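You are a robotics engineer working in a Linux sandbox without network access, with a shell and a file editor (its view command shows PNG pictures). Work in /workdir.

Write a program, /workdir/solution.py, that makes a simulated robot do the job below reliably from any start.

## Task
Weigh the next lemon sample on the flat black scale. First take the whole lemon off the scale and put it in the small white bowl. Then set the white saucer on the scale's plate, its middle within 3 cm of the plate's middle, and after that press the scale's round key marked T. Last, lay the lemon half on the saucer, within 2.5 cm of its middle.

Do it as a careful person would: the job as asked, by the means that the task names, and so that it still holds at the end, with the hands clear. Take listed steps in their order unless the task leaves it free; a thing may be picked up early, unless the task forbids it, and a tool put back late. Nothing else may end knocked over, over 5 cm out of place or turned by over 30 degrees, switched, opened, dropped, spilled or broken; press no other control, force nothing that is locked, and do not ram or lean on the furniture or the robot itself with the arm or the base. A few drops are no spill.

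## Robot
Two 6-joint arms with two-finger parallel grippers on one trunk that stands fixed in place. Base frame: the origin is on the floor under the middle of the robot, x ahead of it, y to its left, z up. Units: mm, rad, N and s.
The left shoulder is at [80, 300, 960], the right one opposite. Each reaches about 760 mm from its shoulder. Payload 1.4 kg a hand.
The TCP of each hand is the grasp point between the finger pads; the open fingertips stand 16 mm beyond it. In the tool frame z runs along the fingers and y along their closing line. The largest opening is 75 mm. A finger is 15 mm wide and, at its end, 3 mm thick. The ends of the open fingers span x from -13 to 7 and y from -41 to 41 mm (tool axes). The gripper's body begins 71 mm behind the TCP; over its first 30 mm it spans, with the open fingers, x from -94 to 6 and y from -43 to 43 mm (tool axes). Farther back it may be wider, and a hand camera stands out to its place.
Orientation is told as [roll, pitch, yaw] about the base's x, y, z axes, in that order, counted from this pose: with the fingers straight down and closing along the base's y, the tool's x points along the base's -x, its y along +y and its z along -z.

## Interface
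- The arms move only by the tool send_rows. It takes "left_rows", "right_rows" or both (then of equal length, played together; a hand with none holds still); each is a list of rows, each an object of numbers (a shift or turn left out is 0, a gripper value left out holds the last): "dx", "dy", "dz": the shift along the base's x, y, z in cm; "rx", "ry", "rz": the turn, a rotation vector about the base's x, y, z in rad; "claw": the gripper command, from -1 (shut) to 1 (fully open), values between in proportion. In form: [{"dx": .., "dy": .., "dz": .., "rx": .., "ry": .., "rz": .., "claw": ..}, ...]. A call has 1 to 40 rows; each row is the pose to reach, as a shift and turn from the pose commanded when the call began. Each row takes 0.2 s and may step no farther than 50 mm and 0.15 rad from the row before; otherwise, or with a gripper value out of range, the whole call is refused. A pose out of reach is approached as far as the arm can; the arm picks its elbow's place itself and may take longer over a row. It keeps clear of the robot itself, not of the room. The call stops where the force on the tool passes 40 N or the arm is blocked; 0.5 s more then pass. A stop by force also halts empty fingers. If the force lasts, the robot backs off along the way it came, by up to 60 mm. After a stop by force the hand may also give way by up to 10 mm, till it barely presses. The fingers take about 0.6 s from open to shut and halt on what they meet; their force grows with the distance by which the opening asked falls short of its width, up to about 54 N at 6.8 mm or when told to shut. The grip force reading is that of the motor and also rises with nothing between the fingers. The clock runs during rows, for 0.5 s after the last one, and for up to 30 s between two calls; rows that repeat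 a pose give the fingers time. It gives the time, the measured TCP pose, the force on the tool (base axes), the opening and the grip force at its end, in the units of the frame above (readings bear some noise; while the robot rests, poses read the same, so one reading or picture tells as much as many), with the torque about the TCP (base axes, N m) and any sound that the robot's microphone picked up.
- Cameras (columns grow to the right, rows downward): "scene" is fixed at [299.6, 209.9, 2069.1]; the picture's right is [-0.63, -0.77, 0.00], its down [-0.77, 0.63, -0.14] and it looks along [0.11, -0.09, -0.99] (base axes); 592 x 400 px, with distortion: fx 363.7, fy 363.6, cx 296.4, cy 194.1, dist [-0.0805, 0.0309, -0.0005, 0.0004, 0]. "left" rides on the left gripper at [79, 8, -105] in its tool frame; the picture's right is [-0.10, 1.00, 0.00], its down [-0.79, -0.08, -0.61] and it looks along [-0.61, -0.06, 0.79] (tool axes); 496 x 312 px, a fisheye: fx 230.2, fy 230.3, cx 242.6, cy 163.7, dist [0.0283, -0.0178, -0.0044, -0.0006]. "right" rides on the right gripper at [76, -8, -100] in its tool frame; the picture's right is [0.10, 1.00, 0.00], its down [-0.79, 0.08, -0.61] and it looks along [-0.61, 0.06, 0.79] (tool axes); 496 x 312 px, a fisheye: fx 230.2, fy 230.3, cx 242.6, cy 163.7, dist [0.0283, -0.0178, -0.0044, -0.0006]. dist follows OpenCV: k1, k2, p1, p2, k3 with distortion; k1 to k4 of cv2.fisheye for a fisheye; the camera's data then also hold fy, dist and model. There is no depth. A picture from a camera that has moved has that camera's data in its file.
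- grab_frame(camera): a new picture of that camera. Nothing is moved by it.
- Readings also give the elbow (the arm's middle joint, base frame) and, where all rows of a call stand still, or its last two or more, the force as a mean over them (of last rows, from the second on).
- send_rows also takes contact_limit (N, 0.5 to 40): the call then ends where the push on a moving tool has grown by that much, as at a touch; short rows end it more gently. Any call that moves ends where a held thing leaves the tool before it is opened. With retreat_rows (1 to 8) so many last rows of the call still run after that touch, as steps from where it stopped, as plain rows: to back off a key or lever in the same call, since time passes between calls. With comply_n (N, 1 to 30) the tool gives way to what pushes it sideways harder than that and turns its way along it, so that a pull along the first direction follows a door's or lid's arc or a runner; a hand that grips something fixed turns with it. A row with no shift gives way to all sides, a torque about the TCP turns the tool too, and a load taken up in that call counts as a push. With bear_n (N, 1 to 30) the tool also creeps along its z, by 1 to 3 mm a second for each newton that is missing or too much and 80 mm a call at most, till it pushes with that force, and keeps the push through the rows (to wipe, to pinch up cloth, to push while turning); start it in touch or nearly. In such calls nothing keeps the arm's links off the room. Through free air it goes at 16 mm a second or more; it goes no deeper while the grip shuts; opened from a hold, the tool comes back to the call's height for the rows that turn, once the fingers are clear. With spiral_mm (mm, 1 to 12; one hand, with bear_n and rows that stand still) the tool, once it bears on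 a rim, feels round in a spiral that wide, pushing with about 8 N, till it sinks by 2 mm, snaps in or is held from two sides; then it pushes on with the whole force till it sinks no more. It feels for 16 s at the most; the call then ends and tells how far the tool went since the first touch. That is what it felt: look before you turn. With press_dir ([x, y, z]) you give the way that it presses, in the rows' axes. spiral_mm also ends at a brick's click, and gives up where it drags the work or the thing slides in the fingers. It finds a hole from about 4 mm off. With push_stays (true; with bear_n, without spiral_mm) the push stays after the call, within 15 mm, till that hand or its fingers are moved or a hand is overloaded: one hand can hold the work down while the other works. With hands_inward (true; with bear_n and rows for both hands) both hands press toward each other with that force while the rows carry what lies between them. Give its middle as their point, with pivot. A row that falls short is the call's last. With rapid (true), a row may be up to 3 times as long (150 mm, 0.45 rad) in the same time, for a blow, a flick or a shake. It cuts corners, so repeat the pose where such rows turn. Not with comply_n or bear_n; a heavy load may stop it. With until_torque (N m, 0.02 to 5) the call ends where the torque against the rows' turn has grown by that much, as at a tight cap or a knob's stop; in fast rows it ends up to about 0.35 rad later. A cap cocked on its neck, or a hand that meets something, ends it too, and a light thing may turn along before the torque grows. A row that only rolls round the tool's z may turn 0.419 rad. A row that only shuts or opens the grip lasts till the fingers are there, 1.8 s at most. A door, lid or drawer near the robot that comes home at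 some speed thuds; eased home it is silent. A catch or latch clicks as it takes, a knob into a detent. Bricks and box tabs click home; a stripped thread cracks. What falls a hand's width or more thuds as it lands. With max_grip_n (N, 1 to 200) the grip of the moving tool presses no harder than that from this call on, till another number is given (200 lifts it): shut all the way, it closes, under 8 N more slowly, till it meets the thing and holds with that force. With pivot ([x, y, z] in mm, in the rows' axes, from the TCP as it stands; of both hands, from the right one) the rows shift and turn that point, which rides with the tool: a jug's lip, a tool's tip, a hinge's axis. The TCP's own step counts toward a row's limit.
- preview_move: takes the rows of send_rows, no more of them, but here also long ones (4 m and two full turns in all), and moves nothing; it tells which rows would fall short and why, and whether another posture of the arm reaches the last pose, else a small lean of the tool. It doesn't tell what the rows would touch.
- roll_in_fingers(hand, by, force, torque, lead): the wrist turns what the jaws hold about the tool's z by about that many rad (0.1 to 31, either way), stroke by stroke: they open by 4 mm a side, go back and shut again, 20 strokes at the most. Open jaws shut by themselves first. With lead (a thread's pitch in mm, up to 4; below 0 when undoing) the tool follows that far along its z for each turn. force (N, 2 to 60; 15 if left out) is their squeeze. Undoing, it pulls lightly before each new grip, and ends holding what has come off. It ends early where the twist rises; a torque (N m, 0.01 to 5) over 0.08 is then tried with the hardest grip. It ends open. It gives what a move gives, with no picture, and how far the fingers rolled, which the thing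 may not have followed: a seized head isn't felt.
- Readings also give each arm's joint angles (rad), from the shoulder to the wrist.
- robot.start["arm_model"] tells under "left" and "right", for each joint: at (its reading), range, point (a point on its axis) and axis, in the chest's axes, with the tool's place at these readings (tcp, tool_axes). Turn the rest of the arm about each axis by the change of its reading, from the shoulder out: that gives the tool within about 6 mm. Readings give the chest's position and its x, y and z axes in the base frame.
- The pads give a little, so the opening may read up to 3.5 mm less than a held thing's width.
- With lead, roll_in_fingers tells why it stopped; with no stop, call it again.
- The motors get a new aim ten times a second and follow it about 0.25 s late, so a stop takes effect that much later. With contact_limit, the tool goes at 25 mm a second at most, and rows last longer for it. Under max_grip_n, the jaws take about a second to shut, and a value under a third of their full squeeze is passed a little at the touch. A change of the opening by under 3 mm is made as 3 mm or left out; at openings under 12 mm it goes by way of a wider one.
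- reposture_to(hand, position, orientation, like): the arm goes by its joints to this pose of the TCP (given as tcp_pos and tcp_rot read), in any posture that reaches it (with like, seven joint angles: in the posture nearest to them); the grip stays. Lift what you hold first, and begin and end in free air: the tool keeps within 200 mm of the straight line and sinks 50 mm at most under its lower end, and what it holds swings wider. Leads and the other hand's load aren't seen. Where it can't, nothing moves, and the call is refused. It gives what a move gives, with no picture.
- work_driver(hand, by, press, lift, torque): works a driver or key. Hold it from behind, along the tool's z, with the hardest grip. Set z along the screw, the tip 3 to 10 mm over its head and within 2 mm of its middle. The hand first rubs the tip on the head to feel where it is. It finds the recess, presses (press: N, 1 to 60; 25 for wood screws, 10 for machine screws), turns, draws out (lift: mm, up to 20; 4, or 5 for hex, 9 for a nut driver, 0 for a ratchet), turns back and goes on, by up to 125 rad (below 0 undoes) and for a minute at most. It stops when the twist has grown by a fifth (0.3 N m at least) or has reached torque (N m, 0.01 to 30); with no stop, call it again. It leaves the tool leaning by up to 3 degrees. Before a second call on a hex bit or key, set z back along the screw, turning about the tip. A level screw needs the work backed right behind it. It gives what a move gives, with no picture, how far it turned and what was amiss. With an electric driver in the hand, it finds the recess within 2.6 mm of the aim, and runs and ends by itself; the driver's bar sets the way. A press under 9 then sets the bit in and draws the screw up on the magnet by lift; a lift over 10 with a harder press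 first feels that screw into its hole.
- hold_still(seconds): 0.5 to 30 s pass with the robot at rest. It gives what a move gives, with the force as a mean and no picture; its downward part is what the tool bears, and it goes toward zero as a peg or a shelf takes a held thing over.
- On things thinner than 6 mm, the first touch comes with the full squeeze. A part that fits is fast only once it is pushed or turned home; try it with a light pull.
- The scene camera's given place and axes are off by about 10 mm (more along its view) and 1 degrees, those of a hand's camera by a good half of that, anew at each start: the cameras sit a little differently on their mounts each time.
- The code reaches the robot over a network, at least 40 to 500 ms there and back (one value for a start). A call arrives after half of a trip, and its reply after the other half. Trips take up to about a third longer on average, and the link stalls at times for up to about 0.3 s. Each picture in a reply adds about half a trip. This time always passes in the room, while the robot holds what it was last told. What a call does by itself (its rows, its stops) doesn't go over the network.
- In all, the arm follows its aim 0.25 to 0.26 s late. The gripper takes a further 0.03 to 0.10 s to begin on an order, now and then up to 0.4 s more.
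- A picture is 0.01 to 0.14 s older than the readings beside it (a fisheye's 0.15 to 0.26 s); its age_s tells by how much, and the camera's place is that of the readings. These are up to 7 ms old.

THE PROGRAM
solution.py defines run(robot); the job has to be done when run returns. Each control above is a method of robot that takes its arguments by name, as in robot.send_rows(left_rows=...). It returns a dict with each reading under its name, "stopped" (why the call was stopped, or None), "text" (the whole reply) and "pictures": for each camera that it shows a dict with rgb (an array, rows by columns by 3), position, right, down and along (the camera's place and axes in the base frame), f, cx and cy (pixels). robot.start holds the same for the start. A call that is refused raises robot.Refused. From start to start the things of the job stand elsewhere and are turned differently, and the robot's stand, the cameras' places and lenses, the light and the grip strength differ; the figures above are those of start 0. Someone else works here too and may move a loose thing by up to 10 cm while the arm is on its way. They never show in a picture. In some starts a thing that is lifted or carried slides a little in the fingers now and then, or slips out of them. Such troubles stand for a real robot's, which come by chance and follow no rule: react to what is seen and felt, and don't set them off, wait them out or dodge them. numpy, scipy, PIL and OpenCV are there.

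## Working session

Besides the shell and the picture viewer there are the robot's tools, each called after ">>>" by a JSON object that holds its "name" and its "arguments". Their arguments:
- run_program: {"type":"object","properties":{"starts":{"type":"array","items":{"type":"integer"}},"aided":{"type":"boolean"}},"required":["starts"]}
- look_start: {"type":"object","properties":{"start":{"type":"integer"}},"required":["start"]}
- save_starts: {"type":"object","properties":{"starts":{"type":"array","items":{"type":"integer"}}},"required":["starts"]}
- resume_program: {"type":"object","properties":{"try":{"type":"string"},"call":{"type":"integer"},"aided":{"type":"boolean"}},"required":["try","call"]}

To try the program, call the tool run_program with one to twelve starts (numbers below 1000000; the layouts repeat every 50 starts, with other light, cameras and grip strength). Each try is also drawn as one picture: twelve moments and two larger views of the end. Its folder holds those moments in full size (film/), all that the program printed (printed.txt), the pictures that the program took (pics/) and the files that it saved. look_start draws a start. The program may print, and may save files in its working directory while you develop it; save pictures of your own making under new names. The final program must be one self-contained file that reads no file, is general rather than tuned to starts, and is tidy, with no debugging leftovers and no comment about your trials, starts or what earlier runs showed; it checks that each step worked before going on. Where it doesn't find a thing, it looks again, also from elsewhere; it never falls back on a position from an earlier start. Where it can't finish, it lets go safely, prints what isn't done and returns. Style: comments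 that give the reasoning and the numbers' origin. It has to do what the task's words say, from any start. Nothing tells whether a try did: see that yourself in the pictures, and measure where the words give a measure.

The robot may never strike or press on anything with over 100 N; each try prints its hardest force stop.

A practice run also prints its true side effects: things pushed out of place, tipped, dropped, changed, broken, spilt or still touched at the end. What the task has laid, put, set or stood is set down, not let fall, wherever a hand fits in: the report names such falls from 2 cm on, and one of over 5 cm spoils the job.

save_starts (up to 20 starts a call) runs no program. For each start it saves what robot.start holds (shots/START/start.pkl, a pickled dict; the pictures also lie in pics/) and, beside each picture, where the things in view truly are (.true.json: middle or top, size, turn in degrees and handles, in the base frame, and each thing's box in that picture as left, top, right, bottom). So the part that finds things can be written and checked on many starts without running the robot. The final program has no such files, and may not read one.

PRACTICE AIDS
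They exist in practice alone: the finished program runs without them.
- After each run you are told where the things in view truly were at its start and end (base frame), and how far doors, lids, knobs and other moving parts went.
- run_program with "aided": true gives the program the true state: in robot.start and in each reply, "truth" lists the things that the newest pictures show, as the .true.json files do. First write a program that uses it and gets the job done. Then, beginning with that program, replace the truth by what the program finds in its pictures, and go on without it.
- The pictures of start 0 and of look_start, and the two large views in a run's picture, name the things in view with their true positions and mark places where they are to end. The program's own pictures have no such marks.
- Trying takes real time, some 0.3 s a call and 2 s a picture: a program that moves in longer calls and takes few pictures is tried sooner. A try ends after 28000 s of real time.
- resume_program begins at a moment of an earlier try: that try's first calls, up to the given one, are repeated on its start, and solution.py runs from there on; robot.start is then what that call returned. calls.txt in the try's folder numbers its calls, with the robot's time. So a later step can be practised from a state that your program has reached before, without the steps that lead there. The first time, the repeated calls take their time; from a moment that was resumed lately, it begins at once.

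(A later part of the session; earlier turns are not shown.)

```bash
cd /workdir && cat src/p6_job.py
```

```text
# ---------------------------------------------------------------------------------------------
# The job
# ---------------------------------------------------------------------------------------------
GOALS = {"lemon": Goal("bowl", SHAPES["bowl"].floor * UP), "saucer": Goal("scale", SCALE.plate),
         "half": Goal("saucer", SHAPES["saucer"].floor * UP)}
STEP_WORDS = {"lemon": "the lemon into the bowl", "saucer": "the saucer onto the scale's plate",
              "tare": "pressing the key marked T", "half": "the lemon half onto the saucer"}
# The task's 30 and 25 mm, less what the pictures may err; a lemon farther out than this is not in the bowl.
TOLERANCE = {"lemon": 25.0, "saucer": 23.0, "half": 19.0}
# Larger and plainer things first: once known, they are not mistaken for the others.
SEARCH_ORDER = ("saucer", "bowl", "lemon", "half", "scale")
# The job takes four to seven rounds of looking and doing one step; the rest are for mishaps.
MOST_ROUNDS = 24


class Job:
    def __init__(self, robot):
        self.robot = robot
        self.world = World(robot.start)
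        self.planner = Planner(self.world)
        self.arms = Arms(robot, self.world)
        self.prepared = self.tared = False
        self.parked = set()
        self.picked_at = {}  # hand -> the tool's pose when it last took a thing
        self.attempt = None  # the tool's axes in the step under way

    # -- moving

    def travel(self, hand, position, axes, opening=None):
        """Go by a free way."""
        self.parked.discard(hand)
        widest = max(self.world.opening[hand], opening or 0)
        pace = CARRYING if self.world.held_by(hand) else BRISK
        self.arms.follow(hand, self.planner.way(hand, position, axes, widest), pace, opening)

    def glide(self, hand, position, axes, tolerance=np.inf):
        """Go straight, and correct until the fingers are within the tolerance."""
        for _ in range(4):
            self.arms.follow(hand, self.planner.line(hand, position, axes), GENTLE)
            if np.linalg.norm(self.world.tool(hand)[0] - position) < tolerance:
                break

    def draw_back(self, hand, distance, upward=0.0):
        position, axes = self.world.tool(hand)
        self.glide(hand, *self.planner.shifted(hand, position, axes, distance * unit(upward * UP - axes[:, 2])))

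    def perch(self, hand, azimuth, radius, height, tilt, opening=None):
        """Go to a pose over the robot's side of the counter."""
        position = level(ARM_BASE[hand]) + [radius * np.cos(azimuth), radius * np.sin(azimuth), height]
        self.travel(hand, position, leaning(azimuth, tilt), opening)

    def park(self, hand):
        if hand not in self.parked:
            self.perch(hand, 0.0, 200, COUNTER + 120, 20 * DEG, OPEN)
            self.parked.add(hand)

    # -- looking

    def picture(self, camera):
        return self.robot.grab_frame(camera=camera)["pictures"][camera]

    def look(self, camera):
        return self.world.new_view(camera, self.picture(camera))

    def toward_work(self, hand):
        known = [self.world.place(name) for name in ("lemon", "scale") if name in self.world.standing()]
        return azimuth_from(hand, known[-1] if known else np.array([600.0, 0.0, COUNTER]))

    def outlooks(self):
        """Views of the counter: from where the cameras are, then from other places of the free hands."""
        for camera in ("scene",) + HANDS:
            yield self.look(camera)
        for aside, radius in ((0, 280), (-30, 240), (30, 240), (-60, 200), (60, 200)):
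            for hand in HANDS:
                if not self.world.held_by(hand):
                    self.perch(hand, self.toward_work(hand) + aside * DEG, radius, COUNTER + 160, 30 * DEG)
                    yield self.look(hand)
                    yield self.look("scene")
                    self.park(hand)

    def survey(self):
        """See every thing that is not in a hand, wherever it may be by now."""
        wanted = [name for name in SEARCH_ORDER if name not in self.world.holder]
        for view in self.outlooks():
            wanted = [name for name in wanted if not self.world.find(view, name)]
            if not wanted:
                return
        raise Setback("cannot see the " + " and the ".join(wanted))

    def watch(self, hand, needed=None):
        """Update all that the hand's camera shows; gives whether that includes the thing that is needed."""
        world, view = self.world, self.look(hand)
        for name in world.standing():
            if name != needed:
                world.sight(view, name)
        if world.held_by(hand):
            world.track_held(view, world.held_by(hand))
        if needed is None:
            return True
        position, axes = world.pose(needed)
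        result = world.track(view, needed)
        found = result == "seen" or world.search(view, needed, (position, MOVED_RADIUS))
        if not found:
            world.find(self.look("scene"), needed)
        # 25 mm or 30 degrees is more than the first guess errs, and more than the planned way in allows for.
        turned = slope(np.linalg.norm(np.cross(axes[:, 2], world.pose(needed)[1][:, 2])))
        if np.linalg.norm(world.place(needed) - position) > 25 or turned > 30 * DEG or result == "missing" and not found:
            raise Setback(f"the {needed} is not as it was")
        return found

    def prepare(self):
        """Find the things roughly, get the hands over the counter and place their cameras by their fingers."""
        world = self.world
        view = world.new_view("scene", self.robot.start["pictures"]["scene"])
        for name in SEARCH_ORDER:
            world.find(view, name)
        for hand in HANDS:
            position, axes = world.tool(hand)
            if position[2] < COUNTER + 80:  # it hangs before the counter's edge
                self.glide(hand, level(position) + (COUNTER + 90) * UP, axes)
            self.park(hand)
        for hand in HANDS:
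            for aside, tilt in ((0, 55), (-20, 62), (20, 62), (0, 70)):  # the white wall behind the fingers
                self.perch(hand, self.toward_work(hand) + aside * DEG, 320, COUNTER + 195, tilt * DEG, OPEN)
                picture = self.picture(hand)
                if world.calibrate_mount(hand, picture):
                    break
            view = world.new_view(hand, picture)
            for name in SEARCH_ORDER:
                if name in world.anchor:
                    world.sight(view, name)
            self.park(hand)
        self.prepared = True

    # -- handling

    def pick(self, hand, name, planned):
        world, planner, handling = self.world, self.planner, HANDLING[name]
        self.attempt, inward = planned.axes, planned.axes[:, 2]
        self.travel(hand, *planner.shifted(hand, planned.position, planned.axes, -90 * inward), handling.opening)
        # Each look is nearer, and so truer, than the last; the fingers come in along their own line.
        sightings = 0
        for short, tolerance in ((45, np.inf), (18, 4.0), (0, 2.0), (0, 2.0)):
            sightings += self.watch(hand, name)
            stance = cheapest([NO_STANCE] + planner.picks(hand, name, planner.scenery(), planned.axes))
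            if stance is NO_STANCE or short < 45 and not sightings:
                raise Setback(f"the {name} cannot be taken as planned")
            position, axes = planner.shifted(hand, stance.position, stance.axes, -short * inward)
            if short or np.linalg.norm(world.tool(hand)[0] - position) > tolerance:
                self.glide(hand, position, axes, tolerance)
        if np.linalg.norm(world.tool(hand)[0] - position) > 7:  # half a finger's width
            raise Setback(f"the fingers did not get round the {name}")
        self.picked_at[hand] = world.tool(hand)
        grip = within(world.tool(hand), world.pose(name))
        self.arms.set_fingers(hand, 0, handling.force)
        if not handling.width[0] < world.opening[hand] < handling.width[1]:
            raise Setback(f"the fingers have no proper hold of the {name}")
        world.take(name, hand, grip)
        self.glide(hand, *planner.shifted(hand, *world.tool(hand), handling.lift * UP), 6.0)
        self.check_hold(hand, name)
        self.watch(hand)

    def holds(self, hand):
        """Empty fingers are either still closing, with hardly any force, or read an opening of exactly zero."""
        return self.world.opening[hand] > 0 and self.world.squeeze[hand] > 4

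    def check_hold(self, hand, name):
        if not self.holds(hand):
            raise Setback(f"the {name} has left the fingers")

    def put(self, hand, name, goal):
        world, planner, handling = self.world, self.planner, HANDLING[name]
        planned = planner.put(hand, name, world.own_pose(name), goal)
        if planned is NO_STANCE:  # the goal has moved, or the thing has slid: set it down to take it anew
            goal = planner.spare_spot(name, hand)
            planned = planner.put(hand, name, world.own_pose(name), goal)
        if planned is NO_STANCE:
            self.put_back(hand, name)
            raise Setback(f"no way found to bring the {name} to its place")
        self.attempt = planned.axes
        self.travel(hand, *planner.shifted(hand, planned.position, planned.axes, handling.lift * UP))
        for height in (handling.lift, 10, 0):
            self.check_hold(hand, name)
            self.watch(hand, goal.carrier)
            stance = planner.put(hand, name, world.own_pose(name), goal, planned.axes)
            if stance is NO_STANCE:
                raise Setback(f"the {name} cannot be set down as planned")
            position, axes = planner.shifted(hand, stance.position, stance.axes, height * UP)
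            if height:
                self.glide(hand, position, axes, 2 + height / 5)
        self.let_go(hand, name, position, axes)

    def let_go(self, hand, name, position, axes):
        # Aimed as if empty, the soft wrist sags until the thing stands, and does not spring up afterwards.
        self.arms.follow(hand, self.planner.line(hand, position, axes), GENTLE, bearing=False)
        self.arms.set_fingers(hand, HANDLING[name].release)
        self.world.set_down(name, 5.0)
        # The finger under the saucer's rim has to leave along the wall, or it would lift the rim.
        self.draw_back(hand, 60, 0.0 if name == "saucer" else 0.8)

    def put_back(self, hand, name):
        """Let go where the thing was taken: that needs no picture, and the arm is known to get there."""
        position, axes = self.picked_at[hand]
        self.travel(hand, *self.planner.shifted(hand, position, axes, HANDLING[name].lift * UP))
        self.let_go(hand, name, position + 2 * UP, axes)

    def move(self, name, goal):
        hand = self.world.holder.get(name)
        if hand is None:
            hand, stance, goal = self.planner.route(name, goal)
            self.pick(hand, name, stance)
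        self.put(hand, name, goal)

    def tare(self):
        planner = self.planner
        hand, planned = min(((hand, planner.press(hand)) for hand in HANDS), key=lambda option: option[1].cost)
        if planned is NO_STANCE:
            raise Setback("no way found to the key")
        self.attempt = planned.axes
        self.travel(hand, *planner.shifted(hand, planned.position, planned.axes, 45 * UP), 0.0)
        clicks = 0
        # A key takes 2 to 25 N and the arm gives about 1 mm for each, so it is aimed that far beyond.
        for depth in (14, 22, 32, 42):
            for height, tolerance in ((25, 4.0), (8, 2.0)):
                self.watch(hand, "scale")
                stance = planner.press(hand, planned.axes)
                if stance is NO_STANCE:
                    raise Setback("the key cannot be pressed as planned")
                self.glide(hand, stance.position + height * UP, stance.axes, tolerance)
            down = self.arms.aims_along(hand, planner.line(hand, stance.position - depth * UP, stance.axes), 6.0, True)
            clicks += "click" in self.arms.send(hand, down + down[-1:] * 2, contact_limit=35)["text"]
            above = planner.shifted(hand, stance.position, stance.axes, 35 * UP)
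            self.arms.follow(hand, planner.line(hand, *above), GENTLE, bearing=False)
            # The display has the say; the key's click stands in for it, and a second one overrules it.
            zero = self.shows_zero(hand)
            self.tared = zero or clicks >= (1 if zero is None else 2)
            if self.tared:
                return
        raise Setback("the key did not take")

    def shows_zero(self, hand):
        """Whether the display reads "0 g", which is 28 mm wide against 47 for the saucer's weight; None if unread."""
        self.arms.send(hand, [self.arms.aim[hand]] * 4)  # time for the reading to settle
        view = self.look(hand)
        width = self.world.text_width(view) if self.world.sight(view, "scale") == "seen" else None
        return None if width is None else width < 37

    # -- the order of things

    def in_place(self, name):
        world, goal = self.world, GOALS[name]
        if not {name, goal.carrier} <= set(world.standing()):
            return False
        return np.linalg.norm(level(world.place(name) - world.place(goal.carrier, goal.point))) < TOLERANCE[name]

    def undone(self):
        self.tared &= self.in_place("saucer")
        done = {"lemon": self.in_place("lemon"), "saucer": self.in_place("saucer"), "tare": self.tared,
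                "half": self.tared and self.in_place("half")}
        return [step for step in done if not done[step]]

    def advance(self, step):
        """Work toward a step. A thing in hand comes first, and so does a half that would be tared with the saucer."""
        world, first = self.world, list(self.world.holder)
        if step in ("saucer", "tare") and not first:
            half = world.place("half")
            if world.floor_under("half", half)[0] > COUNTER + 1:
                first = ["half"]
        name = first[0] if first else step
        if name == "tare":
            self.tare()
        else:
            self.move(name, GOALS[name] if name == step else self.planner.spare_spot(name, HANDS[0]))

    def recover(self):
        """Get empty hands out from among the things, and give up on what has left the fingers."""
        world = self.world
        for hand in sorted(set(HANDS) - self.parked):
            name = world.held_by(hand)
            if name and self.holds(hand):
                continue
            if name:
                world.set_down(name, 12.0)
            position, axes = world.tool(hand)
            if position[2] < COUNTER + 70:  # fingers one above the other have little room to open
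                self.arms.set_fingers(hand, HANDLING["saucer"].opening if slope(axes[2, 1]) > 45 * DEG else OPEN)
                self.draw_back(hand, 50)

    def park_empty_hands(self):
        for hand in HANDS:
            if not self.world.held_by(hand):
                self.park(hand)

    def work(self):
        """Gives the steps that do not hold at the end."""
        setback = False
        for _ in range(MOST_ROUNDS):
            try:
                if setback:
                    self.recover()
                setback, self.attempt = False, None
                if not self.prepared:
                    self.prepare()
                self.park_empty_hands()
                self.survey()
                if not self.undone():
                    return []
                self.advance(self.undone()[0])
                self.planner.shunned.clear()
            except Setback as why:
                print(f"Setback: {why}.")
                setback = True
                if self.attempt is not None:
                    self.planner.shunned.append(self.attempt)
        self.give_up()
        return self.undone()

    def give_up(self):
        try:
            self.recover()
            for name, hand in list(self.world.holder.items()):
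                self.put_back(hand, name)
            self.park_empty_hands()
        except Setback as why:
            print(f"The hands may not be clear: {why}.")


def run(robot):
    undone = Job(robot).work()
    if undone:
        print("Not done: " + "; ".join(STEP_WORDS[step] for step in undone) + ".")
```

```bash
cd /workdir && cat src/p1_geometry.py src/p2_vision.py
```

```text
"""Weigh a lemon half: whole lemon into the bowl, saucer onto the scale, tare, half onto the saucer.

The cameras and the arms' readings are all off by more than a grasp allows, so the program fits
the things' outlines in every picture and feeds the fits into one Kalman filter. That filter holds
where the things are and how each arm and the scene camera err. Grasps are chosen by search over
hand orientations, since the things stand near the end of the arms' reach. The job is a loop that
looks, then does the first step that does not hold yet; so a slip or a moved thing is simply redone.

Units are mm, rad and N. A pose is (position, 3x3 axes).
"""
from collections import namedtuple

import cv2
import numpy as np
from scipy.spatial.transform import Rotation

DEG = np.pi / 180
UP = np.array([0.0, 0.0, 1.0])
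HANDS = ("left", "right")


class Setback(Exception):
    """A step went wrong in a way that a fresh look and another attempt may mend."""


def unit(v):
    return v / np.maximum(np.linalg.norm(v, axis=-1, keepdims=True), 1e-9)


def turn(rotvec):
    return Rotation.from_rotvec(rotvec).as_matrix()


def turn_of(axes):
    return Rotation.from_matrix(axes).as_rotvec()


def level(v):
    """The horizontal part of v."""
    return v * [1.0, 1.0, 0.0]


def slope(sine):
    return np.arcsin(np.clip(np.abs(sine), 0.0, 1.0))


def excess(value, limit):
    return np.maximum(value - limit, 0.0)


def grid(*axes):
    return np.stack(np.meshgrid(*axes, indexing="ij"), -1).reshape(-1, len(axes))


def apply(axes, vectors):
    return np.einsum("...ij,...j->...i", axes, vectors)


# ---------------------------------------------------------------------------------------------
# Arm kinematics. Lengths and ranges are those of robot.start["arm_model"]. Joints, in order:
# yaw, shoulder, elbow, wrist pitch, wrist side swing, roll; the same signs serve for both arms.
# ---------------------------------------------------------------------------------------------
ARM_BASE = {"left": np.array([60.0, 300.0, 960.0]), "right": np.array([60.0, -300.0, 960.0])}
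SHOULDER_OUT, UPPER_ARM, FOREARM, WRIST, TOOL_LENGTH, TOOL_OFFSET = 20.0, 264.0, 252.2, 73.9, 166.5, 43.7
ELBOW_STRAIGHT = 0.2402
JOINT_LOW = np.array([-2.58, -1.536, 0.035, -1.536, -1.536, -2.059])
JOINT_HIGH = np.array([2.58, 2.059, 3.054, 1.536, 1.536, 2.059])
FINGERS_DOWN = np.diag([-1.0, 1.0, -1.0])
OPEN = 75.0


def arm_chain(hand, joints):
    """The shoulder, elbow, wrist, the tool's root and the TCP, and the tool's axes."""
    yaw, shoulder, elbow, pitch, side, roll = np.moveaxis(np.asarray(joints)[..., None], -2, 0)
    out = np.concatenate([np.cos(yaw), np.sin(yaw), 0 * yaw], -1)

    def heading(angle):
        return np.sin(angle) * out + np.cos(angle) * UP

    total = shoulder + elbow + pitch
    z = np.cos(side) * heading(total) + np.sin(side) * np.cross(UP, out)
    unrolled = heading(total + np.pi / 2)
    x = np.cos(roll) * unrolled + np.sin(roll) * np.cross(z, unrolled)
    links = [ARM_BASE[hand] + SHOULDER_OUT * out, UPPER_ARM * heading(shoulder),
             FOREARM * heading(shoulder + elbow - ELBOW_STRAIGHT), WRIST * heading(total),
             TOOL_LENGTH * z + TOOL_OFFSET * x]
    return np.cumsum(links, axis=0), np.stack([x, np.cross(z, x), z], -1)


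def forward(hand, joints):
    points, axes = arm_chain(hand, joints)
    return points[-1], axes


def wrist_place(hand, position, axes):
    """For a pose: the arm's yaw, the tilt of its wrist link, and how far out and up from the shoulder the wrist is."""
    x, z = axes[..., 0], axes[..., 2]
    root = position - TOOL_LENGTH * z - TOOL_OFFSET * x - ARM_BASE[hand]
    yaw = np.arctan2(root[..., 1], root[..., 0])
    total = np.arctan2(z[..., 0] * np.cos(yaw) + z[..., 1] * np.sin(yaw), z[..., 2]) % (2 * np.pi)
    out = np.hypot(root[..., 0], root[..., 1]) - SHOULDER_OUT - WRIST * np.sin(total)
    return yaw, total, out, root[..., 2] - WRIST * np.cos(total)


def stretch(hand, position, axes):
    """The line from the shoulder to the wrist that a pose takes."""
    yaw, _, out, up = wrist_place(hand, position, axes)
    return np.stack([out * np.cos(yaw), out * np.sin(yaw), up], -1)


def inverse(hand, position, axes):
    """Elbow-up joints for a pose; beyond reach the elbow comes out straight."""
    x, z = axes[..., 0], axes[..., 2]
    yaw, total, out, up = wrist_place(hand, position, axes)
    cos, sin = np.cos(yaw), np.sin(yaw)
    side = np.arcsin(np.clip(z[..., 1] * cos - z[..., 0] * sin, -1, 1))
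    bend = np.arccos(np.clip((out**2 + up**2 - UPPER_ARM**2 - FOREARM**2) / (2 * UPPER_ARM * FOREARM), -1, 1))
    shoulder = np.arctan2(out, up) - np.arctan2(FOREARM * np.sin(bend), UPPER_ARM + FOREARM * np.cos(bend))
    elbow = bend + ELBOW_STRAIGHT
    unrolled = np.stack([np.cos(total) * cos, np.cos(total) * sin, -np.sin(total)], -1)
    roll = np.arctan2(np.sum(np.cross(unrolled, x) * z, -1), np.sum(unrolled * x, -1))
    return np.stack([yaw, shoulder, elbow, total - shoulder - elbow, side, roll], -1)


def leaning(azimuth, tilt, roll=0.0):
    """Tool axes with the fingers tilted from straight down toward an azimuth, then rolled."""
    angles = np.stack(np.broadcast_arrays(azimuth, -np.asarray(tilt), -np.asarray(roll)), -1)
    return Rotation.from_euler("ZYZ", angles).as_matrix() @ FINGERS_DOWN


def azimuth_from(hand, point):
    away = point - ARM_BASE[hand]
    return np.arctan2(away[..., 1], away[..., 0])


def read_pose(reading, hand):
    axes = Rotation.from_euler("xyz", reading[hand + "_tcp_rot"]).as_matrix() @ FINGERS_DOWN
    return np.array(reading[hand + "_tcp_pos"], float), axes


# The gripper as balls (x, y, z, radius) in the tool frame, from the stated spans and from side
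# views of it. A finger's y counts from its inner face. The last three are the camera and its stick.
FINGER_BALLS = np.array([(5, 1.5, 14, 1.5), (-5, 1.5, 13, 1.5), (-12, 2, 6, 2), (6, 2, 3, 2), (5, 3, -9, 3),
                         (-23, 3, -8, 3), (4, 5, -22, 5), (-35, 5, -24, 5), (2, 9, -38, 7), (-50, 8, -42, 7),
                         (2, 17, -57, 7), (-42, 17, -58, 7), (-88, 17, -58, 7)], float)
BODY_BALLS = np.array([(0, 37, -78, 8), (0, -37, -78, 8), (-88, 37, -78, 8), (-88, -37, -78, 8),
                       (-44, 0, -100, 33), (-44, 0, -140, 31), (-44, 0, -180, 33),
                       (30, 0, -123, 6), (60, 0, -120, 6), (88, 0, -115, 20)], float)
FINGERTIP = np.array([6.5, 0.0, 15.5])


def gripper_balls(opening):
    finger = FINGER_BALLS + [0, opening / 2, 0, 0]
    return np.vstack([finger, finger * [1, -1, 1, 1], BODY_BALLS])


# ---------------------------------------------------------------------------------------------
# The things. Their sizes were measured in hand-camera pictures. The counter's top is put at a
# fixed height of the filter's frame; the robot's height against it is estimated.
# ---------------------------------------------------------------------------------------------
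COUNTER = 920.0


def revolved(profile, count):
    """Points on the rings (radius, z) about the z axis."""
    angle = np.linspace(0, 2 * np.pi, count, endpoint=False)
    return np.vstack([np.c_[r * np.cos(angle), r * np.sin(angle), np.full(count, z)][:count if r else 1]
                      for r, z in profile])


# A way in which a thing can lie, in degrees: the tilt of its z axis, how much that varies, and how
# far off it may be let go for a planning cost of 1.
Rest = namedtuple("Rest", "tilt sway askew")
UPRIGHT = Rest(0, 0.7, 5)


class Shape:
    """A round thing: its hull, the lit part of that for outlines, and for distances a core line with a skin.

    A dish also has a floor, the height at which things rest in it, within a radius of its middle.
    """

    least_support = 0.62  # the share of its outline that has to show as edges; the rest may be in shade

    def __init__(self, colour, hull, core, skin, rests=(UPRIGHT,), lit_from=-np.inf, floor=None, hollow=0.0):
        self.colour, self.skin, self.rests, self.floor, self.hollow = colour, skin, rests, floor, hollow
        self.mouth = revolved([(hull[-1][0] - 4, hull[-1][1])], 24)
        self.points = revolved(hull, 48)
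        self.lit = self.points[self.points[:, 2] >= lit_from]
        self.core = np.array(core, float)
        self.radius = np.linalg.norm(self.points[:, :2], axis=1).max()
        self.balls = np.pad(revolved(core, 12), ((0, 0), (0, 1)), constant_values=skin)

    def distance(self, points):
        flat = np.stack([np.hypot(points[..., 0], points[..., 1]), points[..., 2]], -1)
        nearest = np.inf
        for a, b in zip(self.core, self.core[1:]):
            along = np.clip((flat - a) @ (b - a) / np.sum((b - a) ** 2), 0, 1)
            nearest = np.minimum(nearest, np.linalg.norm(flat - a - along[..., None] * (b - a), axis=-1))
        return nearest - self.skin


class ScaleShape:
    """Black on a black counter, the scale is known by its lit display, whose middle is its origin.

    x runs from the display toward the plate, y to the left, and the plate is at z = 0.
    """

    colour, radius, height, rests = "white", 85.0, 18.0, (UPRIGHT._replace(sway=0.1),)
    least_support = 0.85  # the display is never in shade, and a lamp's glare has edges of its own
    points = lit = grid([-12.3, 12.3], [-30.3, 30.3], [0.0])
    plate = np.array([104.0, 0.0, 0.0])
    key = np.array([0.0, -55.0, 3.0])
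    middle, half_size = np.array([86.0, 0.0]), np.array([110.0, 85.0])

    def beside(self, points):
        return (np.abs(points[..., :2] - self.middle) - self.half_size).max(-1)

    def distance(self, points):
        beside, above = self.beside(points), points[..., 2]
        body = np.hypot(excess(beside, 0), excess(above, 0)) + np.minimum(np.maximum(beside, above), 0)
        return np.minimum(body, np.linalg.norm(points - self.key + 7 * UP, axis=-1) - 11)


# A fruit's origin is its middle and z runs to its tip; a dish's origin is under the middle of its foot.
LEMON_RINGS = [(r, z * end) for r, z in [(28.8, 6), (26.9, 17), (21.4, 28), (11.8, 36), (5.5, 40)] for end in (-1, 1)]
HALF_RINGS = [(28.1, -18.5), (27.7, -10.5), (25.6, -3), (21.5, 4.8), (14.6, 11.5), (7.8, 16.5), (3, 18.5)]
HALF_GRIP = -6.5  # along z: below its centre of mass, where its wall is still steep
SCALE = ScaleShape()
SHAPES = {
    "lemon": Shape("yellow", LEMON_RINGS, [(0, -14), (0, 14)], 29, rests=[Rest(90, 4, 15)]),
    # The half lies on its cut face or, after a tumble, on its rind, with its centre of mass lowest.
    "half": Shape("yellow", HALF_RINGS, [(0, 7.5), (12, 0.5), (17, -6.5), (0, -6.5)], 12,
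                  rests=[Rest(0, 0.7, 7), Rest(135, 5, 20)]),
    "bowl": Shape("white", [(19, 0), (31.2, 6), (40.5, 13), (44.6, 22), (47, 32), (49.8, 41), (49, 43)],
                  [(0, 4), (17, 4), (29, 8), (38, 15), (42, 24), (47, 41)], 3, floor=5.0, hollow=35.0),
    # The saucer's underside is as dark as the counter, so its outline is that of its rim.
    "saucer": Shape("white", [(33, 0), (71.2, 16), (75, 18), (74, 20)], [(0, 4), (33, 4), (72, 17)], 3,
                    lit_from=17, floor=6.5, hollow=65.0),
    "scale": SCALE,
}


def lying(rest, yaw):
    return turn(yaw * UP) @ turn([0, rest.tilt * DEG, 0])


def tilt_of(axis):
    return np.arccos(np.clip(axis[..., 2], -1, 1))


def nearest_rest(name, axes):
    return min(SHAPES[name].rests, key=lambda rest: abs(rest.tilt * DEG - tilt_of(axes[:, 2])))


def depth_below_origin(name, axis_up):
    """How far a thing's lowest point lies under its origin, given the upward part of its z axis."""
    points = SHAPES[name].points[::12]
    axis_up = np.asarray(axis_up)[..., None]
    radii = np.hypot(points[:, 0], points[:, 1])
    return (radii * np.sqrt(excess(1, axis_up**2)) - points[:, 2] * axis_up).max(-1)


# ---------------------------------------------------------------------------------------------
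# Fitting outlines in one picture. All of this works in the camera's frame.
# ---------------------------------------------------------------------------------------------
OUTLINE_POINTS = 56
# Ranges of the edge search in pixels, round by round: it narrows as the fit closes in.
SEARCH_RANGES = (5.0, 4.0, 3.0, 2.5, 2.0, 2.0)
# A step of this many grey levels over two pixels is an edge: several times the pictures' grain.
EDGE_STEP = 14.0

# change is the shift and turn from the expected pose, information its inverse covariance from
# the edges alone, seen the share of the outline in view, support the share of that which has an edge.
Fit = namedtuple("Fit", "change information seen support")


def sample(image, pixels):
    flat = pixels.reshape(-1, pixels.shape[-2], 2).astype(np.float32)
    parts = [cv2.remap(image, part, None, cv2.INTER_LINEAR)
             for part in np.array_split(flat, len(flat) // 30000 + 1)]  # remap takes under 2**15 rows
    return np.concatenate(parts).reshape(pixels.shape[:-1] + image.shape[2:])


class View:
    """A picture with its lens, its colour channels and a mask of where it shows the room."""

    def __init__(self, camera, picture):
        self.camera, self.lens = camera, picture
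        self.rgb = rgb = picture["rgb"].astype(np.float32)
        self.channel = {"yellow": (rgb[..., 0] + rgb[..., 1]) / 2 - rgb[..., 2],
                        "white": rgb.min(2), "dark": 255 - rgb.max(2)}
        self.gradient = {}
        for colour, image in self.channel.items():
            soft = cv2.GaussianBlur(image, (0, 0), 1.2)
            rise = np.dstack([cv2.Sobel(soft, -1, 1, 0), cv2.Sobel(soft, -1, 0, 1)]) / 8
            # Saturated, so that a faint edge counts nearly as much as a glaring one, but grain does not.
            self.gradient[colour] = rise / (np.linalg.norm(rise, axis=2, keepdims=True) + 6)
        rows, columns = np.indices(rgb.shape[:2])
        self.mask = np.zeros(rgb.shape[:2], np.float32)
        self.mask[3:-3, 3:-3] = 1
        if picture.get("model") == "fisheye":  # its image circle ends 62 degrees off the axis
            self.mask[np.hypot(columns - picture["cx"], rows - picture["cy"]) > 1.05 * picture["f"]] = 0

    def project(self, points):
        lens, k = self.lens, self.lens["dist"]
        x, y, z = points[..., 0], points[..., 1], points[..., 2]
        if lens.get("model") == "fisheye":
            radius = np.hypot(x, y) + 1e-9
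            angle = np.minimum(np.arctan2(radius, z), 1.4)  # the polynomial folds back farther out
            a2 = angle**2
            gain = angle * (1 + a2 * (k[0] + a2 * (k[1] + a2 * (k[2] + a2 * k[3])))) / radius
            u, v = x * gain, y * gain
        else:
            x, y = x / np.maximum(z, 1), y / np.maximum(z, 1)
            r2 = x * x + y * y
            gain = 1 + r2 * (k[0] + r2 * (k[1] + r2 * k[4]))
            u = x * gain + 2 * k[2] * x * y + k[3] * (r2 + 2 * x * x)
            v = y * gain + 2 * k[3] * x * y + k[2] * (r2 + 2 * y * y)
        return np.stack([lens["f"] * u + lens["cx"], lens["fy"] * v + lens["cy"]], -1)

    def blank(self, mask, points, border):
        """Blank the convex hull of points in mask."""
        points = points[unit(points)[:, 2] > 0.2]
        if len(points) >= 3:
            hull = cv2.convexHull(np.clip(self.project(points), -2000, 2000).round().astype(np.int32))
            cv2.fillConvexPoly(mask, hull, 0)
            cv2.polylines(mask, [hull], True, 0, 2 * border)

    def has_colour(self, colour, pixels):
        red, green, blue = np.moveaxis(sample(self.rgb, pixels), -1, 0)
        if colour == "white":
            return blue > np.maximum(70, 0.55 * np.maximum(red, green))
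        # Orange card and wood have less green than a lit lemon, and more blue than a shaded one.
        hue = np.where(green > 0.68 * red, blue < 0.5 * green, (green > 0.55 * red) & (blue < 0.2 * green))
        pulp = (green > 0.85 * red) & (blue < 0.66 * green)
        return (hue | pulp) & (green > 45) & (green < 1.2 * red)

    def normals(self, points, tangents):
        along = unit(self.project(points + 0.2 * tangents) - self.project(points))
        return along[:, ::-1] * [1, -1]


def hull_outline(body):
    """A function that gives points and tangents along the silhouette of the convex body at a pose."""
    def outline(position, axes):
        points = position + body @ axes.T
        ray = unit(points.mean(0))
        across = unit(np.cross([0.0, 1.0, 0.0], ray))
        flat = np.c_[points @ across, points @ np.cross(ray, across)] / np.maximum(points @ ray, 1)[:, None]
        loop = cv2.convexHull(flat.astype(np.float32), returnPoints=False)[:, 0]
        loop = np.r_[loop, loop[0]]
        run = np.r_[0, np.cumsum(np.linalg.norm(np.diff(flat[loop], axis=0), axis=1) + 1e-9)]
        at = (np.arange(OUTLINE_POINTS) + 0.5) / OUTLINE_POINTS * run[-1]
        side = np.searchsorted(run, at) - 1
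        start, step = points[loop[side]], points[loop[side + 1]] - points[loop[side]]
        return start + step * ((at - run[side]) / np.diff(run)[side])[:, None], unit(step)
    return outline


# The edges that a finger shows its own camera (tool frame, y from the inner face), triangulated
# from pictures at several openings: the outer edge up to the tip, the tip, and the inner edge.
FINGER_EDGES = ([(8.4, 15.7, -36), (8.7, 9.3, -22), (7.7, 5.4, -8), (8.2, 3.4, 4), (8.1, 1.9, 11)],
                [(6.5, 2.1, 15.5), (6.5, 0.9, 15.5)],
                [(-6.3, 0.1, 14), (-12.8, 0, 7), (-27.2, 0.7, -10), (-36, 1.3, -20)])


def finger_outline(opening):
    """Like hull_outline, for both fingers; the origin is FINGERTIP, between the two tips."""
    points, tangents = [], []
    for side in (-1, 1):
        for edge in FINGER_EDGES:
            corners = (np.array(edge) + [0, opening / 2, 0]) * [1, side, 1] - FINGERTIP
            for a, b in zip(corners, corners[1:]):
                points += [a + (b - a) * t for t in (0.125, 0.375, 0.625, 0.875)]
                tangents += [-side * unit(b - a)] * 4
    return lambda position, axes: (position + points @ axes.T, tangents @ axes.T)


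def coarse_shift(view, mask, colour, outline, pose, covariance):
    """The shift, within 3.5 sigma, that lays the outline on the most edges; and its score."""
    points, tangents = outline(*pose)
    normals = view.normals(points, tangents)
    middle = points.mean(0)
    ray, distance = unit(middle), np.linalg.norm(middle)
    size = np.linalg.norm(points - middle, axis=1).mean() / distance
    # Pixels per mm: a shift along the ray moves the outline only by the change of its size.
    pixels = view.lens["f"] / distance * (np.eye(3) - (1 - size) * np.outer(ray, ray))
    variances, directions = np.linalg.eigh(pixels @ covariance[:3, :3] @ pixels)
    sigmas = np.sqrt(np.maximum(variances, 1e-6))
    reach = np.minimum(3.5 * sigmas, 75)
    pitch = max(1.5, np.cbrt(np.prod(2 * reach) / 40000))  # coarser for a thing right before the lens
    steps = grid(*[pitch * np.arange(-n, n + 1) for n in (reach / pitch).astype(int)])
    strain = np.sum((steps / sigmas) ** 2, 1)
    steps, strain = steps[strain < 3.5**2], strain[strain < 3.5**2]
    shifts = steps @ directions.T @ np.linalg.inv(pixels)
    at = view.project(points.astype(np.float32) + shifts[:, None].astype(np.float32))
    edge = np.maximum(-np.sum(sample(view.gradient[colour], at) * normals, -1), 0)
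    # Clutter scores about 0.2 a point, so hidden points are left neutral at that.
    score = np.mean((edge - 0.2) * sample(mask, at), 1) - 0.004 * strain
    return shifts[score.argmax()], score.max()


def fit_outline(view, mask, colour, outline, pose, covariance):
    """Fit a pose to the picture's edges, held to the expected pose by its covariance."""
    change = np.r_[coarse_shift(view, mask, colour, outline, pose, covariance)[0], 0, 0, 0]
    prior, image = np.linalg.inv(covariance), view.channel[colour]
    for reach in SEARCH_RANGES:
        position = pose[0] + change[:3]
        points, tangents = outline(position, turn(change[3:]) @ pose[1])
        pixels, normals = view.project(points), view.normals(points, tangents)
        offsets = np.arange(-reach, reach + 0.1, 0.25)
        line, across = pixels[:, None] + normals[:, None] * offsets[:, None], normals[:, None]
        drop = sample(image, line - across) - sample(image, line + across)
        top = np.maximum(drop - 0.85 * drop.max(1, keepdims=True), 0) + 1e-9
        miss = top @ offsets / top.sum(1)
        seen = sample(mask, pixels[None])[0] > 0.9
        found = seen & (drop.max(1) > EDGE_STEP) & (np.abs(miss) < reach - 0.4)
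        rate = np.stack([np.sum((view.project(points + 0.1 * e) - pixels) * normals, 1) for e in np.eye(3)], 1) / 0.1
        jacobian = np.c_[rate, np.cross(points - position, rate)]
        # The shapes are good to about 0.5 mm and the edges to 0.3 px, but neighbouring points err
        # together, so each counts as three times worse.
        error = np.hypot(0.3, 0.5 * np.linalg.norm(rate, axis=1))
        weight = found / (3 * error) ** 2 / (1 + (miss / np.maximum(error, reach - 1.5)) ** 2)
        information = jacobian.T @ (jacobian * weight[:, None])
        change = np.linalg.solve(information + prior, jacobian.T @ (weight * (miss + jacobian @ change)))
    close = found & (np.abs(miss) < 0.4 + 1.5 * error)
    return Fit(change, information, seen.mean(), close.sum() / max(seen.sum(), 1))


def convincing(fit, least_support):
    """Enough of the outline is in view, and enough of that lies on edges."""
    return fit.seen >= 0.3 and fit.support >= least_support and fit.seen * fit.support >= 0.27
```

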